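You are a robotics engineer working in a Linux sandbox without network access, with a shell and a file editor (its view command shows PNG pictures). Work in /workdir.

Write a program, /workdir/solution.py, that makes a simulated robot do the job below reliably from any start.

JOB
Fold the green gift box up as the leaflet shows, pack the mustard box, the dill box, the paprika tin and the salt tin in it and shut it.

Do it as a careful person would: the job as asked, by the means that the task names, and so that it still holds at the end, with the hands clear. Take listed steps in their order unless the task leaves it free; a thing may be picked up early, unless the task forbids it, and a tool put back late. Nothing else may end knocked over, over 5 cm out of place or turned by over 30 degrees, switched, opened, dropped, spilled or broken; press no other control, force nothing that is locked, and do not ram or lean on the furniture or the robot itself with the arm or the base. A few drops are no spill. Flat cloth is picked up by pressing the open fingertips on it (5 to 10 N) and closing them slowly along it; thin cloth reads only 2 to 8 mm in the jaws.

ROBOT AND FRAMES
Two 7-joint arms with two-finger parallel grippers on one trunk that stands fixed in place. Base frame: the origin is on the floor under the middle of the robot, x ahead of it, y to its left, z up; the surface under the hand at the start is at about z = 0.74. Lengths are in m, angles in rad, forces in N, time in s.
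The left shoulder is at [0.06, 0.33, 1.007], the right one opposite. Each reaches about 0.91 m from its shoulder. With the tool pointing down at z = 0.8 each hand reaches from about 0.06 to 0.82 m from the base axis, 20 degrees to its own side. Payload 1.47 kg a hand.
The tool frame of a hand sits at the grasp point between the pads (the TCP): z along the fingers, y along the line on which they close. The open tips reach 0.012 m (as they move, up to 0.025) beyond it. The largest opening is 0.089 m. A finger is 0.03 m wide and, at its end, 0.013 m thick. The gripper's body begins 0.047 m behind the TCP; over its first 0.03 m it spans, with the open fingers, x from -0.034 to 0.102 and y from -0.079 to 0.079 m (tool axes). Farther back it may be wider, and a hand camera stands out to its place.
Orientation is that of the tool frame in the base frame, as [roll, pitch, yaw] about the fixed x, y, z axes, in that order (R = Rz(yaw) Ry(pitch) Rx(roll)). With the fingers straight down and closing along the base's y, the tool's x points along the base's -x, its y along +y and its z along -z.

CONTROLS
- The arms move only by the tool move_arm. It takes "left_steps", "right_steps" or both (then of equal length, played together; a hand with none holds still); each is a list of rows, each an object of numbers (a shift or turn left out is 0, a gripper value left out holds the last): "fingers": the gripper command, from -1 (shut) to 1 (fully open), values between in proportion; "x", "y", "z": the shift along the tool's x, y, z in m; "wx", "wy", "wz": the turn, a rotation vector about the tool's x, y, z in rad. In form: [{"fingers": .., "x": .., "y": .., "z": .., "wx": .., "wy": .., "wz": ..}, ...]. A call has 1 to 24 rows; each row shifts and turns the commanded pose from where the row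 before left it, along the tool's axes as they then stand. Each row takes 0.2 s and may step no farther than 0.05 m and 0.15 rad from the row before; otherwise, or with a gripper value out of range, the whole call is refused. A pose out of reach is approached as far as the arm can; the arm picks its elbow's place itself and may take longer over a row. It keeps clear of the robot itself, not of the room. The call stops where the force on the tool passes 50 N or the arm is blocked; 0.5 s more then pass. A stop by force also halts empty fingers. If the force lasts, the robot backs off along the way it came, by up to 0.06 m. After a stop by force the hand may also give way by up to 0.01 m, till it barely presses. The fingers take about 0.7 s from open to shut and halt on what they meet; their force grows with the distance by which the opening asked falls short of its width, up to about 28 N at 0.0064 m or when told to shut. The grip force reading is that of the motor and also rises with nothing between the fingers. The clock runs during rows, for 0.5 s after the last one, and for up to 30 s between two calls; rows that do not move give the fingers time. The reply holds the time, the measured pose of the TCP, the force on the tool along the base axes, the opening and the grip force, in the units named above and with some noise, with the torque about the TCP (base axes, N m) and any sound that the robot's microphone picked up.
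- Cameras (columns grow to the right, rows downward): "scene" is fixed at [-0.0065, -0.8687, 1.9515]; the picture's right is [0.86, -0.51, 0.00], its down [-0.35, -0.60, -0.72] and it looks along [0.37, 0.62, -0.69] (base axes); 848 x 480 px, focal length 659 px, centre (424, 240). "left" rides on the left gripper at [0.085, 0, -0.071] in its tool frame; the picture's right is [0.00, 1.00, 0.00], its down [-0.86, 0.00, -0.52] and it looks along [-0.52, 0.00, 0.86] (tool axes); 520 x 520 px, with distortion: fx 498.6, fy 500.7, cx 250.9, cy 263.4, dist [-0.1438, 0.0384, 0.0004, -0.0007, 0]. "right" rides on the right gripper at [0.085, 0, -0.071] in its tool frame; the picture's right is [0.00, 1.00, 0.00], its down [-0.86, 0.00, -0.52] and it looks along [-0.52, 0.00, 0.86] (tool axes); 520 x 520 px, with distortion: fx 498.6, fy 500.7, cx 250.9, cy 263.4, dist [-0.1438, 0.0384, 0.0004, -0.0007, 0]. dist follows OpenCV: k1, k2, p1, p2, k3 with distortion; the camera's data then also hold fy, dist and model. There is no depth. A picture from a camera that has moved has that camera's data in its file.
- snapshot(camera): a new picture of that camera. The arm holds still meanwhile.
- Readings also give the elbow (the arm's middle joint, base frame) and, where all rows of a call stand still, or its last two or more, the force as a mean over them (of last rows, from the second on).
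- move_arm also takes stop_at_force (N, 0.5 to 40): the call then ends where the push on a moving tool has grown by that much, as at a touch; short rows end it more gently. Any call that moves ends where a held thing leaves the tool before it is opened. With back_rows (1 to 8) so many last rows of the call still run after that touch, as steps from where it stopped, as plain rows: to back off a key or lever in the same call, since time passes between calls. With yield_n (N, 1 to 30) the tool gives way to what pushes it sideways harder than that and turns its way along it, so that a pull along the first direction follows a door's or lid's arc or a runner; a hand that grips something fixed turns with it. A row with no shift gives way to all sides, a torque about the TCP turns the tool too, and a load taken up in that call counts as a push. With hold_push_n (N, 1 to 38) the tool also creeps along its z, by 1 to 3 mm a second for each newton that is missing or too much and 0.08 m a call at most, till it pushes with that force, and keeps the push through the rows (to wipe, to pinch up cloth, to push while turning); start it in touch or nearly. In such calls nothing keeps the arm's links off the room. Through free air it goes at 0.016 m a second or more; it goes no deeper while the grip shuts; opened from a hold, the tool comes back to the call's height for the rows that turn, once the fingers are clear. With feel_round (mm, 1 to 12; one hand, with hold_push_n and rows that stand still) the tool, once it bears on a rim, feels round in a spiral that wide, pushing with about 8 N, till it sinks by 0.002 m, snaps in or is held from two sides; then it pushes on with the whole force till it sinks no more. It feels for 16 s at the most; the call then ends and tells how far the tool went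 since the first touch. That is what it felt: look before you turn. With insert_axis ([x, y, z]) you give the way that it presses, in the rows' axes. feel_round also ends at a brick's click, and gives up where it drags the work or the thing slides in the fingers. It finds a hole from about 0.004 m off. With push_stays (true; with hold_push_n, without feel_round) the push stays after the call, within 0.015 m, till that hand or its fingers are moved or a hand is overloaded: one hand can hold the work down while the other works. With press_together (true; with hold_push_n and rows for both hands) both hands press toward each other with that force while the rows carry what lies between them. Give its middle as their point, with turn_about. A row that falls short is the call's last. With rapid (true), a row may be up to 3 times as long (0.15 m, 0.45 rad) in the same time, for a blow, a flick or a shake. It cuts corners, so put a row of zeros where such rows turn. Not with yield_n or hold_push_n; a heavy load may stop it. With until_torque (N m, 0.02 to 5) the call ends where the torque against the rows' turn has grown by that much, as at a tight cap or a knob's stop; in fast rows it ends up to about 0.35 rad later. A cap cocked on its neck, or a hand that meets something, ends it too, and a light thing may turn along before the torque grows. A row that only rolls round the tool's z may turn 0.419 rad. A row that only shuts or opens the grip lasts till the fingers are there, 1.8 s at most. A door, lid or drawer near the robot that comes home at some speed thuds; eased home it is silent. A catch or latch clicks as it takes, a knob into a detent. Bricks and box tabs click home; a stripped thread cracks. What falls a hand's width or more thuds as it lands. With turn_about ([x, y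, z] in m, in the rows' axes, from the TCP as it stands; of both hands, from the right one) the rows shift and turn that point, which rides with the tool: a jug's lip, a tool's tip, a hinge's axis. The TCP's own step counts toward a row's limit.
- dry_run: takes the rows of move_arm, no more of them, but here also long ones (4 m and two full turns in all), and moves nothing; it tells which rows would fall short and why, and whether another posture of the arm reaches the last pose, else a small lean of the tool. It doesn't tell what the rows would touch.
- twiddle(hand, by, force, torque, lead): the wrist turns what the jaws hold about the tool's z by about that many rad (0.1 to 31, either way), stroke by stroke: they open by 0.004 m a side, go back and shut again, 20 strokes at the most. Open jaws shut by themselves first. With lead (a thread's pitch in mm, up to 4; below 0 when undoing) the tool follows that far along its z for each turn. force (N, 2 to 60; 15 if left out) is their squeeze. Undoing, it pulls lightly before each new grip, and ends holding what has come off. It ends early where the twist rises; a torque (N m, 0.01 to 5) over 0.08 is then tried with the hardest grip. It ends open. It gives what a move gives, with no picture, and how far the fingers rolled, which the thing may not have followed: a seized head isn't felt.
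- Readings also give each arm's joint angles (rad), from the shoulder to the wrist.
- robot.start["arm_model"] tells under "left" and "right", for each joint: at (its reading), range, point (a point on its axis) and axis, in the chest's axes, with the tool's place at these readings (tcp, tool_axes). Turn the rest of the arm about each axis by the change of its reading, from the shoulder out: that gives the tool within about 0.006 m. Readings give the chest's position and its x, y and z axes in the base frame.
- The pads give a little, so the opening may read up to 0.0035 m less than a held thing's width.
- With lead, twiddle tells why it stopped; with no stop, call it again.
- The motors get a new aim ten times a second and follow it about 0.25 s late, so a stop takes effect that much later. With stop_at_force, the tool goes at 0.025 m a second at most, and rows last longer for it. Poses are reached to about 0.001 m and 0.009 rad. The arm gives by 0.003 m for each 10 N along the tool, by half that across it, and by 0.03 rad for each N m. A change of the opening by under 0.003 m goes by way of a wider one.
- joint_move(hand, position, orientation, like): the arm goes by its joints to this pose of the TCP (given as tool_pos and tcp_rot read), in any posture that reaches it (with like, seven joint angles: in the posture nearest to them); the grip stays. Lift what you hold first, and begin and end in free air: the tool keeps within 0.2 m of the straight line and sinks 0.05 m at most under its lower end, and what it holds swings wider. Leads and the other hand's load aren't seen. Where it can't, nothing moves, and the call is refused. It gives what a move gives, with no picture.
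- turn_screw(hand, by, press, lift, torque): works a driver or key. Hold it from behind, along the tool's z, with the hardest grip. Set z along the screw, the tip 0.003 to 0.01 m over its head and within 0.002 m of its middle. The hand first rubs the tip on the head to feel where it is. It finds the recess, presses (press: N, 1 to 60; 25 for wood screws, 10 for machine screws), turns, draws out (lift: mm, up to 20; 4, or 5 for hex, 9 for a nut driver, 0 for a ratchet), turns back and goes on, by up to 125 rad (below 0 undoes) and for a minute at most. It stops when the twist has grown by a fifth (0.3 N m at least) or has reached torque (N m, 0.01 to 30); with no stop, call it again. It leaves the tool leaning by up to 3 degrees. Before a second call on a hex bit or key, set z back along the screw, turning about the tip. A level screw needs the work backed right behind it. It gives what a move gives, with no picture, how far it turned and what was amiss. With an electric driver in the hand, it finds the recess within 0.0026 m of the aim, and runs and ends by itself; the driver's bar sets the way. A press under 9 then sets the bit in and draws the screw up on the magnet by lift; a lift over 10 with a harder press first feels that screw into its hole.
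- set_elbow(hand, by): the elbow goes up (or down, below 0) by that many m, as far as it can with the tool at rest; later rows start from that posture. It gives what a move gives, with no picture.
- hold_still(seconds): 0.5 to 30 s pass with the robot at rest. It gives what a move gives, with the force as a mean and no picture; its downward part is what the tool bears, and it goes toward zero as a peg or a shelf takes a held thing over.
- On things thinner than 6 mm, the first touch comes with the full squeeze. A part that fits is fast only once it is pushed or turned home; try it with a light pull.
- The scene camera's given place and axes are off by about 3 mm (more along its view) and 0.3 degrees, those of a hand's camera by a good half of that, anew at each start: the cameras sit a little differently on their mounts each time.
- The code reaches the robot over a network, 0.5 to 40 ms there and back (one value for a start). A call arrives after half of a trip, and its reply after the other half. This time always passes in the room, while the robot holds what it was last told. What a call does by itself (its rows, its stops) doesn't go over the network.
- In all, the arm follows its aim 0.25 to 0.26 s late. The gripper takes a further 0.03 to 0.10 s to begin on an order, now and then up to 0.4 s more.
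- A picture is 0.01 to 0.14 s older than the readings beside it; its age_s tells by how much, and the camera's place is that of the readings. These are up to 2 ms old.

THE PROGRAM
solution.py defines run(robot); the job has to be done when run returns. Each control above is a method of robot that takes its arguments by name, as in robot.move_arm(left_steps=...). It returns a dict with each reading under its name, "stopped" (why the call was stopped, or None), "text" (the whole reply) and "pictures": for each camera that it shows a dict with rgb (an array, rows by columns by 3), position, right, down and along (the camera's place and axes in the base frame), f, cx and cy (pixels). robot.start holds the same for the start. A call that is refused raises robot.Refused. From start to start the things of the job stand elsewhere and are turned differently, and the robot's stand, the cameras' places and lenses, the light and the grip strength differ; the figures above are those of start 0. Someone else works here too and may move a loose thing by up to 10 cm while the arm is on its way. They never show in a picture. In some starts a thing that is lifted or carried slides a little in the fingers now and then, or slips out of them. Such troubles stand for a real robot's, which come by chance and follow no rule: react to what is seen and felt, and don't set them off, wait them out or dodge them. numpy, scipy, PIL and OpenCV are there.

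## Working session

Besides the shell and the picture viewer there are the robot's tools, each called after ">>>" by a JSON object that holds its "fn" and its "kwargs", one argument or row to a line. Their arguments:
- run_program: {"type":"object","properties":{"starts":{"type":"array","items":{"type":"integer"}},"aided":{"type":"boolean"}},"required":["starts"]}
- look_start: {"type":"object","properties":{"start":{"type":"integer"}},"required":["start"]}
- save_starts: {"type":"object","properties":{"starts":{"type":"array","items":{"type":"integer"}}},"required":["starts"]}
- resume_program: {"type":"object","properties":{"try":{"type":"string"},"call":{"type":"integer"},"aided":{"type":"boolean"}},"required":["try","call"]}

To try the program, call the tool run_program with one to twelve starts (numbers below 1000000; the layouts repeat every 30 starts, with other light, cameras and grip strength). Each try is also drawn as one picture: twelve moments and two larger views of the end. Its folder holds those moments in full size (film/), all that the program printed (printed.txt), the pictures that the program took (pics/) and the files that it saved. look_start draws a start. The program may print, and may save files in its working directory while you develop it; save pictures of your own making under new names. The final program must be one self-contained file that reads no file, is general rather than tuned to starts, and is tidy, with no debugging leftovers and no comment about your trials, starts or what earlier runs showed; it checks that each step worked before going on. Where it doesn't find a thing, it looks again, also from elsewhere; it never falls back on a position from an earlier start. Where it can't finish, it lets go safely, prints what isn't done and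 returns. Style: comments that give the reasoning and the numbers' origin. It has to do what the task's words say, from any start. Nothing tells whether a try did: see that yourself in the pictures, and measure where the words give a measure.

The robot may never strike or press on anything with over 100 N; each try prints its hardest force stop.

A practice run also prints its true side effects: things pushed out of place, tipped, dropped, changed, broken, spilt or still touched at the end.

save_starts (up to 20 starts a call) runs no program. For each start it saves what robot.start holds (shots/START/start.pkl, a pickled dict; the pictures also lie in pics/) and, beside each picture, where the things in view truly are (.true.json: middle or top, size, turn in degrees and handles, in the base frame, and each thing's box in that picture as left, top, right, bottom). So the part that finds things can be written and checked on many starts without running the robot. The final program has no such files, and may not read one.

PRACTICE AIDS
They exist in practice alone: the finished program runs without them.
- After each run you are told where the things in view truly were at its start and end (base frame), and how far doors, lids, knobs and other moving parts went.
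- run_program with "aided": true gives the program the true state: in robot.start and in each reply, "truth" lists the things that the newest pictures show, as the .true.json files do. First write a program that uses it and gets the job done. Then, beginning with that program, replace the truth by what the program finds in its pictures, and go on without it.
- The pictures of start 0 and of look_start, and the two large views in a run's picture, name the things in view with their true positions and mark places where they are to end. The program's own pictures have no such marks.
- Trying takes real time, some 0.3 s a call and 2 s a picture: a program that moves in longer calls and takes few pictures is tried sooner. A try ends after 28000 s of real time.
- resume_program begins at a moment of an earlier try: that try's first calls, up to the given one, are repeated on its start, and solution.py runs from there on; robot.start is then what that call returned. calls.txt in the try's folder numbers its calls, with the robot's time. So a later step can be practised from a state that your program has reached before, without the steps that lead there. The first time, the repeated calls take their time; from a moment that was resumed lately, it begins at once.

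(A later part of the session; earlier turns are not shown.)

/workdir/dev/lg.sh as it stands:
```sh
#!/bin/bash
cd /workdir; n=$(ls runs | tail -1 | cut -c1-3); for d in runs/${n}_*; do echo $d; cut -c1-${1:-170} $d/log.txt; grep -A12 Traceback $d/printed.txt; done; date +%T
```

>>> {"fn": "run_program", "kwargs": {
  "starts": [16,46],
  "aided": true
}}

```text
start 16: the program ran to its end; ended at 287 s after 125 calls; force stops 0; side effects: gift box is still touched; picture: runs/021_start16/film.png
truly, at the start (base frame, m): green gift box middle [0.526, 0.138, 0.741], turned 35.0 degrees; mustard box middle [0.627, -0.094, 0.753], turned -41.0 degrees; green gift box inside top [0.524, 0.141, 0.743], turned 35.0 degrees; dill box middle [0.66, -0.232, 0.753], turned -41.0 degrees; paprika tin middle [0.713, -0.178, 0.753], turned -50.0 degrees; salt tin middle [0.574, -0.148, 0.753], turned -50.0 degrees; green gift box left back ear middle [0.379, 0.138, 0.741], turned to 0.0 degrees (shut 90.0, open 0.0); green gift box back wall middle [0.476, 0.209, 0.741], turned to -0.0 degrees (shut 90.0, open 0.0); green gift box left outer wall middle [0.421, 0.063, 0.741], turned to -0.0 degrees (shut 90.0, open 0.0); green gift box left lid wing middle [0.337, 0.216, 0.741], turned to -0.0 degrees (shut 90.0, open 0.0); green gift box lid middle [0.426, 0.279, 0.741], turned to -0.0 degrees (shut 90.0, open 0.0); green gift box left wall top middle [0.393, 0.044, 0.741], turned to -0.0 degrees (shut 90.0, open 0.0); green gift box left inner wall middle [0.366, 0.024, 0.741], turned to -0.0 degrees (shut 90.0, open 0.0); green gift box left front ear middle [0.478, -0.001, 0.741], turned to -0.0 degrees (shut 90.0, open 0.0); green gift box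 front wall middle [0.576, 0.067, 0.741], turned to 0.0 degrees (shut 90.0, open 0.0); green gift box right back ear middle [0.574, 0.277, 0.741], turned to 0.0 degrees (shut 90.0, open 0.0)
truly, at the end (base frame, m): green gift box middle [0.548, 0.266, 0.741], turned -85.0 degrees; mustard box middle [0.627, -0.094, 0.753], turned -41.0 degrees; green gift box inside top [0.552, 0.267, 0.743], turned -85.0 degrees; dill box middle [0.66, -0.232, 0.753], turned -41.0 degrees; paprika tin middle [0.713, -0.178, 0.753], turned -50.0 degrees; salt tin middle [0.574, -0.148, 0.753], turned -50.0 degrees; green gift box left front ear middle [0.506, 0.358, 0.772], turned to 88.4 degrees (shut 90.0, open 0.0); green gift box front wall middle [0.49, 0.261, 0.772], turned to 87.0 degrees (shut 90.0, open 0.0); green gift box left back ear middle [0.582, 0.366, 0.777], turned to 86.5 degrees (shut 90.0, open 0.0); green gift box right inner wall middle [0.558, 0.151, 0.815], turned to 59.1 degrees (shut 90.0, open 0.0); green gift box back wall middle [0.614, 0.272, 0.77], turned to 70.0 degrees (shut 90.0, open 0.0); green gift box left outer wall middle [0.536, 0.395, 0.742], turned to 0.1 degrees (shut 90.0, open 0.0); green gift box right wall top middle [0.56, 0.129, 0.792], turned to 30.0 degrees (shut 90.0, open 0.0); green gift box right front ear middle [0.524, 0.167, 0.772], turned to 86.2 degrees (shut 90.0, open 0.0); green gift box left wall top middle [0.533, 0.428, 0.742], turned to 0.0 degrees (shut 90.0, open 0.0); green gift box right outer wall middle [0.558, 0.149, 0.765], turned to 50.2 degrees (shut 90.0, open 0.0)
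truly, parts that move: green gift box left back ear turns from 90 (shut) to 0 (open) degrees: 0 at the start, -77.8 to 152.7 on the way, 86.5 at the end; green gift box back wall turns from 90 (shut) to 0 (open) degrees: -0 at the start, -0 to 162.2 on the way, 70 at the end; green gift box left outer wall turns from 90 (shut) to 0 (open) degrees: -0 at the start, -0 to 0.2 on the way, 0.1 at the end; green gift box left lid wing turns from 90 (shut) to 0 (open) degrees: -0 at the start, -0 to -0 on the way, 0 at the end; green gift box lid turns from 90 (shut) to 0 (open) degrees: -0 at the start, -68.6 to 9.7 on the way, -36 at the end; green gift box left wall top turns from 90 (shut) to 0 (open) degrees: -0 at the start, -0 to 0.1 on the way, 0 at the end; green gift box left inner wall turns from 90 (shut) to 0 (open) degrees: -0 at the start, -0 to -0 on the way, -0 at the end; green gift box left front ear turns from 90 (shut) to 0 (open) degrees: -0 at the start, -33.9 to 153.9 on the way, 88.4 at the end

start 46: the program ran to its end; ended at 291 s after 123 calls; force stops 0; side effects: gift box is still touched; picture: runs/021_start46/film.png
truly, at the start (base frame, m): green gift box middle [0.526, 0.138, 0.741], turned 35.0 degrees; mustard box middle [0.627, -0.094, 0.753], turned -41.0 degrees; green gift box inside top [0.524, 0.141, 0.743], turned 35.0 degrees; dill box middle [0.66, -0.232, 0.753], turned -41.0 degrees; paprika tin middle [0.713, -0.178, 0.753], turned -50.0 degrees; salt tin middle [0.574, -0.148, 0.753], turned -50.0 degrees; green gift box left back ear middle [0.379, 0.138, 0.741], turned to 0.0 degrees (shut 90.0, open 0.0); green gift box left outer wall middle [0.421, 0.063, 0.741], turned to -0.0 degrees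 (shut 90.0, open 0.0); green gift box back wall middle [0.476, 0.209, 0.741], turned to -0.0 degrees (shut 90.0, open 0.0); green gift box left wall top middle [0.393, 0.044, 0.741], turned to -0.0 degrees (shut 90.0, open 0.0); green gift box left lid wing middle [0.337, 0.216, 0.741], turned to -0.0 degrees (shut 90.0, open 0.0); green gift box left inner wall middle [0.366, 0.024, 0.741], turned to -0.0 degrees (shut 90.0, open 0.0); green gift box lid middle [0.426, 0.279, 0.741], turned to -0.0 degrees (shut 90.0, open 0.0); green gift box left front ear middle [0.478, -0.001, 0.741], turned to -0.0 degrees (shut 90.0, open 0.0); green gift box front wall middle [0.576, 0.067, 0.741], turned to 0.0 degrees (shut 90.0, open 0.0); green gift box right back ear middle [0.574, 0.277, 0.741], turned to 0.0 degrees (shut 90.0, open 0.0)
truly, at the end (base frame, m): green gift box middle [0.535, 0.267, 0.741], turned -90.0 degrees; mustard box middle [0.627, -0.094, 0.753], turned -41.0 degrees; green gift box inside top [0.539, 0.267, 0.743], turned -90.0 degrees; dill box middle [0.66, -0.232, 0.753], turned -41.0 degrees; paprika tin middle [0.713, -0.178, 0.753], turned -50.0 degrees; salt tin middle [0.574, -0.148, 0.753], turned -50.0 degrees; green gift box left front ear middle [0.501, 0.363, 0.772], turned to 87.0 degrees (shut 90.0, open 0.0); green gift box front wall middle [0.476, 0.267, 0.772], turned to 86.7 degrees (shut 90.0, open 0.0); green gift box back wall middle [0.596, 0.267, 0.772], turned to 80.4 degrees (shut 90.0, open 0.0); green gift box left outer wall middle [0.534, 0.396, 0.742], turned to 0.1 degrees (shut 90.0, open 0.0); green gift box right inner wall middle [0.535, 0.121, 0.82], turned to 22.9 degrees (shut 90.0, open 0.0); green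 gift box left back ear middle [0.602, 0.386, 0.769], turned to -15.7 degrees (shut 90.0, open 0.0); green gift box right front ear middle [0.501, 0.17, 0.772], turned to 86.3 degrees (shut 90.0, open 0.0); green gift box right wall top middle [0.535, 0.123, 0.787], turned to 22.4 degrees (shut 90.0, open 0.0); green gift box left wall top middle [0.534, 0.43, 0.742], turned to 0.0 degrees (shut 90.0, open 0.0); green gift box right outer wall middle [0.535, 0.146, 0.763], turned to 43.8 degrees (shut 90.0, open 0.0)
truly, parts that move: green gift box left back ear turns from 90 (shut) to 0 (open) degrees: 0 at the start, -75.7 to 0.2 on the way, -15.7 at the end; green gift box left outer wall turns from 90 (shut) to 0 (open) degrees: -0 at the start, -0 to 0.2 on the way, 0.1 at the end; green gift box back wall turns from 90 (shut) to 0 (open) degrees: -0 at the start, -0 to 161.5 on the way, 80.4 at the end; green gift box left wall top turns from 90 (shut) to 0 (open) degrees: -0 at the start, -0 to 0.1 on the way, 0 at the end; green gift box left lid wing turns from 90 (shut) to 0 (open) degrees: -0 at the start, -0 to 0.1 on the way, 0.1 at the end; green gift box left inner wall turns from 90 (shut) to 0 (open) degrees: -0 at the start, -0 to -0 on the way, 0 at the end; green gift box lid turns from 90 (shut) to 0 (open) degrees: -0 at the start, -55.7 to 9.6 on the way, -28.3 at the end; green gift box left front ear turns from 90 (shut) to 0 (open) degrees: -0 at the start, -34.1 to 153.3 on the way, 87 at the end
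```

```bash
cd /workdir && dev/lg.sh 170 | grep -vE " (table|edge2?|arc|tilt|over l|lean|under|carried|upright|ear 75|90|135|grip|top l|rest l) "
```

```text
runs/021_start16
8 held l -33,21,9 e 0,0,26 F -6,8,26 o0 H0 box 0,-1,0,0 
21 deeper r 41,-7,35 e 1,3,11 F -6,-2,12 o0 H30 box 2,0,1,0 lfe=-28 fw=147 rfe=-28
22 149 r 42,-6,34 e 1,3,10 F -5,-1,11 o0 H30 box 2,0,2,0 lfe=-34 fw=148 rfe=-34
23 rest r 39,-39,112 e 0,1,1 F 0,-1,0 o0 H31 box 2,0,2,0 lfe=-16 fw=87 rfe=-16
37 held r 1,10,9 e 0,0,18 F -6,-5,18 o0 H-0 box 1,1,0,0 
54 walk l -1,-70,125 e -1,0,2 F -1,1,3 o3 H-0 box 1,-29,0,0 bw=126 l=4 fw=86 tf=-1
55 walk l 0,-30,136 e 0,4,15 F -2,-3,23 o3 H-0 box 1,-26,0,0 lbe=-5 bw=140 l=-41 rbe=-5 tf=-2
56 deeper l 0,-30,133 e 0,3,17 F -2,-4,25 o3 H-0 box 1,-26,0,0 lbe=-12 bw=143 l=-46 rbe=-12
57 deeper l 0,-30,131 e 0,4,17 F -2,-6,28 o3 H0 box 1,-26,0,0 lbe=-20 bw=146 l=-50 rbe=-20 tf=-0
58 deeper l 0,-31,129 e 0,3,17 F -2,-5,27 o3 H0 box 1,-25,0,0 lbe=-27 bw=148 l=-52 rbe=-27
59 deeper l 0,-31,127 e 0,3,18 F -2,-5,28 o3 H0 box 1,-25,0,0 lbe=-32 bw=150 l=-55 rbe=-32 tf=1
60 deeper l 0,-30,125 e 0,4,18 F -2,-6,30 o3 H-0 box 1,-25,0,0 lbe=-41 bw=153 l=-58 rbe=-41
61 deeper l 0,-31,121 e 0,3,16 F -1,-6,27 o3 H0 box 1,-25,0,0 lbe=-54 bw=156 l=-62 rbe=-54
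62 deeper l 0,-32,116 e 0,2,13 F -2,-6,23 o3 H-0 box 1,-25,0,0 lbe=-72 bw=161 l=-68 rbe=-72 tf=2
64 walk l 1,57,156 e 0,1,1 F -1,0,-1 o3 H-0 box 2,-14,0,2 lbe=-43 bw=100 l=-30 rbe=-43 tf=0
64 back l 1,57,156 e 0,1,1 F -1,0,-1 o3 H-0 box 2,-14,0,2 
70 held r 35,-2,7 e 0,0,22 F 6,-6,22 o0 H-0 box -2,2,0,0 bw=92
75 ear 153 l -70,-48,22 e 0,0,0 F -1,0,-0 o19 H28 box -1,2,0,0 lfe=154 fw=87
80 ear 153 l -70,50,21 e 0,1,-1 F -1,2,0 o20 H26 box -2,2,0,0 lbe=153 bw=91
88 held l -39,0,7 e 0,0,25 F 1,-10,25 o0 H0 box 0,1,0,0 l=-36
93 ear 153 r 70,-49,22 e 0,0,-0 F -1,0,-1 o20 H27 box 0,1,0,0 fw=89 rfe=152
94 ear rest r 169,-48,38 e 0,0,0 F 0,0,1 o19 H26 box 0,1,0,0 rfe=86
99 ear 153 r 69,48,23 e -1,0,1 F 1,-2,0 o18 H28 box -5,9,4,0 bw=63 rbe=142
100 ear rest r 168,48,40 e 0,0,1 F 1,0,-0 o18 H29 box -5,9,4,0 bw=69 rbe=80
107 over r 245,-4,3 e 5,0,0 F 5,0,0 o45 H28 box 0,0,0,0 row=3 rwt=4 riw=4
110 top r 100,0,89 e -1,-1,0 F 2,-1,0 o45 H28 box 0,0,0,0 fw=87 rbe=91 rfe=90 row=90 riw=6
111 rest r 234,-2,87 e 0,-1,0 F -1,1,-0 o45 H28 box 0,0,0,0 rfe=86 rwt=1 riw=1
114 over r 78,-21,57 e -1,1,2 F 1,2,5 o58 H27 box 0,1,0,0 bw=70 rbe=101 rfe=90 rwt=63 riw=19
115 down r 82,-22,42 e -5,0,12 F 1,-2,14 o43 H26 box 0,1,0,0 rbe=91 row=90 rwt=35 riw=98
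117 in r 84,-21,41 e -12,0,17 F -12,6,17 o43 H28 box 1,1,0,0 rbe=89 rwt=29 riw=107
119 pinch 10 r 84,-21,41 e -12,0,17 F -11,6,17 o43 H27 box 1,1,0,0 rwt=28 riw=108
120 pinch r 85,-22,41 e -12,0,17 F -11,6,17 o43 H27 box 1,1,0,0 
123 rolled r 86,-24,124 e 0,-1,-0 F 0,0,0 o51 H28 box 1,1,0,0 rfe=86 row=50 rwt=30 riw=59
runs/021_start46
8 held l -33,21,8 e 0,0,26 F -5,8,26 o0 H-0 box 0,-1,0,0 
21 deeper r 43,-7,35 e 3,3,11 F -1,-3,11 o0 H29 box 2,-1,1,0 lfe=-28 fw=147 rfe=-28
22 149 r 43,-6,34 e 3,4,10 F 0,-3,10 o0 H29 box 2,-1,1,0 lfe=-34 fw=148 rfe=-34
23 rest r 40,-38,113 e 0,2,2 F 0,0,0 o0 H29 box 2,-1,1,0 lfe=-16 fw=87 rfe=-16
37 held r 2,12,9 e 0,0,17 F -6,-4,17 o0 H0 box 2,2,0,0 
54 walk l -1,-70,124 e -1,0,2 F 0,1,3 o3 H0 box -1,-27,0,0 bw=127 l=3 fw=86 tf=-2
55 walk l 0,-32,132 e 0,2,12 F -1,-4,17 o6 H-0 box 0,-3,0,0 lbe=-1 bw=136 l=-23 rbe=-1 tf=-17
56 deeper l 0,-31,131 e 0,3,14 F -1,-7,23 o6 H-0 box 0,-3,0,0 lbe=-6 bw=140 l=-28 rbe=-6 tf=-15
57 deeper l 0,-31,129 e 0,3,17 F -1,-8,26 o5 H-0 box 0,-3,0,0 lbe=-13 bw=143 l=-33 rbe=-13 tf=-14
58 deeper l 0,-30,127 e 0,4,18 F -2,-8,28 o5 H0 box 0,-3,0,0 lbe=-20 bw=146 l=-37 rbe=-20 tf=-12
59 deeper l 0,-29,126 e 0,5,18 F -3,-8,29 o5 H-0 box 0,-3,0,0 lbe=-26 bw=148 l=-41 rbe=-26 tf=-11
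60 deeper l 0,-29,124 e 0,4,18 F -4,-7,29 o5 H0 box 0,-3,0,0 lbe=-32 bw=150 l=-43 rbe=-32
61 deeper l 1,-29,123 e 0,5,18 F -3,-7,30 o5 H-0 box 0,-3,0,0 lbe=-40 bw=152 l=-46 rbe=-40 tf=-10
62 deeper l 1,-30,119 e 1,4,16 F -3,-6,27 o5 H0 box 0,-3,0,0 lbe=-52 bw=156 l=-49 rbe=-52
64 walk l -1,56,154 e -1,0,-0 F 0,0,1 o3 H-0 box -2,-22,0,1 lbe=-41 bw=97 l=-25 rbe=-41 tf=-1
64 back l -1,56,154 e -1,0,-0 F 0,0,1 o3 H-0 box -2,-22,0,1 
70 held r 37,4,8 e 0,0,23 F 7,-5,23 o0 H-0 box -4,3,0,0 bw=92
75 ear 153 l -70,-49,23 e 0,0,1 F 0,0,0 o19 H27 box 0,1,0,0 lfe=153 fw=87
80 ear 153 l -77,50,22 e -7,1,0 F -8,3,-1 o20 H27 box -1,1,0,0 lbe=-15 bw=101
86 held l -40,-2,7 e 0,0,24 F 1,-9,24 o0 H-0 box 0,1,0,0 bw=91 l=-29
91 ear 153 r 70,-48,22 e 0,1,0 F -1,-1,-0 o20 H27 box 0,0,0,0 fw=90 rfe=152
92 ear rest r 170,-49,40 e 0,0,1 F 0,0,-0 o19 H29 box 0,1,0,0 fw=87 rfe=86
96 ear 153 r 75,53,22 e 5,5,-0 F 7,3,1 o21 H28 box -1,2,1,0 rbe=-10
97 ear rest r 169,49,39 e 0,1,0 F 0,0,-0 o19 H28 box 0,1,0,0 bw=93 rbe=-14
104 over r 245,-4,2 e 5,0,0 F 5,-1,-0 o46 H28 box 0,0,0,0 
107 top r 101,1,88 e 0,1,-1 F 3,-1,0 o46 H27 box 0,1,0,0 bw=81 rfe=89 row=86 rwt=13 riw=10
108 rest r 232,0,85 e -1,0,-1 F 1,0,-0 o46 H26 box 0,1,0,0 bw=80 rfe=86 rwt=1 riw=1
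111 over r 78,-20,80 e -2,2,22 F 7,-12,29 o70 H26 box 0,0,0,0 rfe=89 rwt=19
112 down r 88,-19,61 e 1,3,23 F 10,-6,31 o78 H27 box 0,0,0,0 rbe=-31 rfe=87 row=71 riw=46
114 in r 104,-19,49 e 7,3,17 F 18,-10,27 o78 H26 box -1,0,0,0 rbe=-23 row=54 rwt=43
116 pinch 10 r 104,-19,49 e 8,3,17 F 19,-10,27 o78 H26 box -1,0,0,0 
117 pinch r 104,-19,49 e 8,3,17 F 18,-10,27 o78 H26 box -1,0,0,0 rwt=44
121 rolled r 87,-23,119 e 0,-1,-4 F 0,1,-0 o50 H28 box -1,1,0,0 row=44 rwt=22 riw=23
12:28:43
```

```bash
cd /workdir; ls -la . src dev runs | head -120
```

```text
.:
total 80
drwxr-xr-x  8 agent agent  4096 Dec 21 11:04 .
drwxr-xr-x 22 root  root   4096 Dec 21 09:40 ..
drwxr-xr-x  2 agent agent  4096 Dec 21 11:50 dev
drwxr-xr-x  2 agent agent  4096 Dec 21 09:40 pics
drwxr-xr-x 30 agent agent  4096 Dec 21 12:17 runs
drwxr-xr-x 35 agent agent  4096 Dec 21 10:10 shots
-rw-r--r--  1 agent agent 39094 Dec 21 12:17 solution.py
drwxr-xr-x  2 agent agent  4096 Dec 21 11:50 src
drwxr-xr-x  3 agent agent  4096 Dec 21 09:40 start0

dev:
total 20144
drwxr-xr-x 2 agent agent    4096 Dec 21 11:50 .
drwxr-xr-x 8 agent agent    4096 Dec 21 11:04 ..
-rw-r--r-- 1 agent agent    1123 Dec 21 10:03 e2.py
-rw-r--r-- 1 agent agent    1632 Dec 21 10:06 e3.py
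-rw-r--r-- 1 agent agent    2894 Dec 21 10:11 e4.py
-rw-r--r-- 1 agent agent    2772 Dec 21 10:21 e5.py
-rw-r--r-- 1 agent agent    2889 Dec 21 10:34 e6.py
-rw-r--r-- 1 agent agent     666 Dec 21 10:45 e7.py
-rw-r--r-- 1 agent agent    3039 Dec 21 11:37 fake.py
-rw-r--r-- 1 agent agent    2164 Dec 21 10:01 hand.py
-rwxr-xr-x 1 agent agent     176 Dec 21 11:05 lg.sh
-rw-r--r-- 1 agent agent    1554 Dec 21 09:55 lib0.py
-rw-r--r-- 1 agent agent    6765 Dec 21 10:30 lib1.py
-rw-r--r-- 1 agent agent 1039087 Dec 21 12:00 m.png
-rwxr-xr-x 1 agent agent     195 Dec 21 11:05 mk.sh
-rw-r--r-- 1 agent agent    1571 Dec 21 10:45 model.txt
-rw-r--r-- 1 agent agent     635 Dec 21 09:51 mont.py
-rw-r--r-- 1 agent agent 1658052 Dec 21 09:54 ortho.png
-rw-r--r-- 1 agent agent    1748 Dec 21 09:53 ortho.py
-rw-r--r-- 1 agent agent 1649564 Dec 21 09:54 ortho_raw.png
-rw-r--r-- 1 agent agent     987 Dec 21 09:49 sheet.py
-rw-r--r-- 1 agent agent 3255915 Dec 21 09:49 sheet0.png
-rw-r--r-- 1 agent agent 3207848 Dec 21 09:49 sheet12.png
-rw-r--r-- 1 agent agent 3279508 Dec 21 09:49 sheet18.png
-rw-r--r-- 1 agent agent 3195637 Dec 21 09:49 sheet24.png
-rw-r--r-- 1 agent agent 3228679 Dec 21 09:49 sheet6.png
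-rw-r--r-- 1 agent agent     696 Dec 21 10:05 top.py
-rw-r--r-- 1 agent agent     360 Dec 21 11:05 x1.py
-rw-r--r-- 1 agent agent     619 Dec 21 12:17 x2.py
-rw-r--r-- 1 agent agent     469 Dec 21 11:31 x3.py
-rw-r--r-- 1 agent agent     295 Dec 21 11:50 x4.py

runs:
total 120
drwxr-xr-x 30 agent agent 4096 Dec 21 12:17 .
drwxr-xr-x  8 agent agent 4096 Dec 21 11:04 ..
drwxr-xr-x  3 agent agent 4096 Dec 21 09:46 002_start1
drwxr-xr-x  4 agent agent 4096 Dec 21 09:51 004_start0
drwxr-xr-x  4 agent agent 4096 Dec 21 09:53 005_start0
drwxr-xr-x  4 agent agent 4096 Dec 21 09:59 006_start18
drwxr-xr-x  4 agent agent 4096 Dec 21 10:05 007_start18
drwxr-xr-x  4 agent agent 4096 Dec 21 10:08 008_start18
drwxr-xr-x  4 agent agent 4096 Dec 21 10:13 010_start18
drwxr-xr-x  4 agent agent 4096 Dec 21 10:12 010_start48
drwxr-xr-x  4 agent agent 4096 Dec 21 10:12 010_start78
drwxr-xr-x  4 agent agent 4096 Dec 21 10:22 011_start18
drwxr-xr-x  4 agent agent 4096 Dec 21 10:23 011_start48
drwxr-xr-x  4 agent agent 4096 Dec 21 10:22 011_start78
drwxr-xr-x  4 agent agent 4096 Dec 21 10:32 012_start18
drwxr-xr-x  4 agent agent 4096 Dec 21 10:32 012_start48
drwxr-xr-x  4 agent agent 4096 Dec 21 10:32 012_start78
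drwxr-xr-x  4 agent agent 4096 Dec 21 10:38 013_start16
drwxr-xr-x  4 agent agent 4096 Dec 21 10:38 013_start46
drwxr-xr-x  4 agent agent 4096 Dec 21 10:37 013_start76
drwxr-xr-x  3 agent agent 4096 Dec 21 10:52 014_start16
drwxr-xr-x  4 agent agent 4096 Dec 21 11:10 015_start16
drwxr-xr-x  4 agent agent 4096 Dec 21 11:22 016_start16
drwxr-xr-x  4 agent agent 4096 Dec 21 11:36 017_start16
drwxr-xr-x  4 agent agent 4096 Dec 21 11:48 018_start16
drwxr-xr-x  4 agent agent 4096 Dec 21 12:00 019_start16
drwxr-xr-x  4 agent agent 4096 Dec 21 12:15 020_start16
drwxr-xr-x  4 agent agent 4096 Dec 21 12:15 020_start46
drwxr-xr-x  4 agent agent 4096 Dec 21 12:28 021_start16
drwxr-xr-x  4 agent agent 4096 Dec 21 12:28 021_start46

src:
total 56
drwxr-xr-x 2 agent agent  4096 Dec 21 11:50 .
drwxr-xr-x 8 agent agent  4096 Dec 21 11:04 ..
-rw-r--r-- 1 agent agent  6627 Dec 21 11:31 a_geometry.py
-rw-r--r-- 1 agent agent 12497 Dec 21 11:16 b_arms.py
-rw-r--r-- 1 agent agent 14249 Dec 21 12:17 d_steps.py
-rw-r--r-- 1 agent agent  1710 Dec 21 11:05 y_fixed.py
-rw-r--r-- 1 agent agent  3392 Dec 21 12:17 z_dev.py
```

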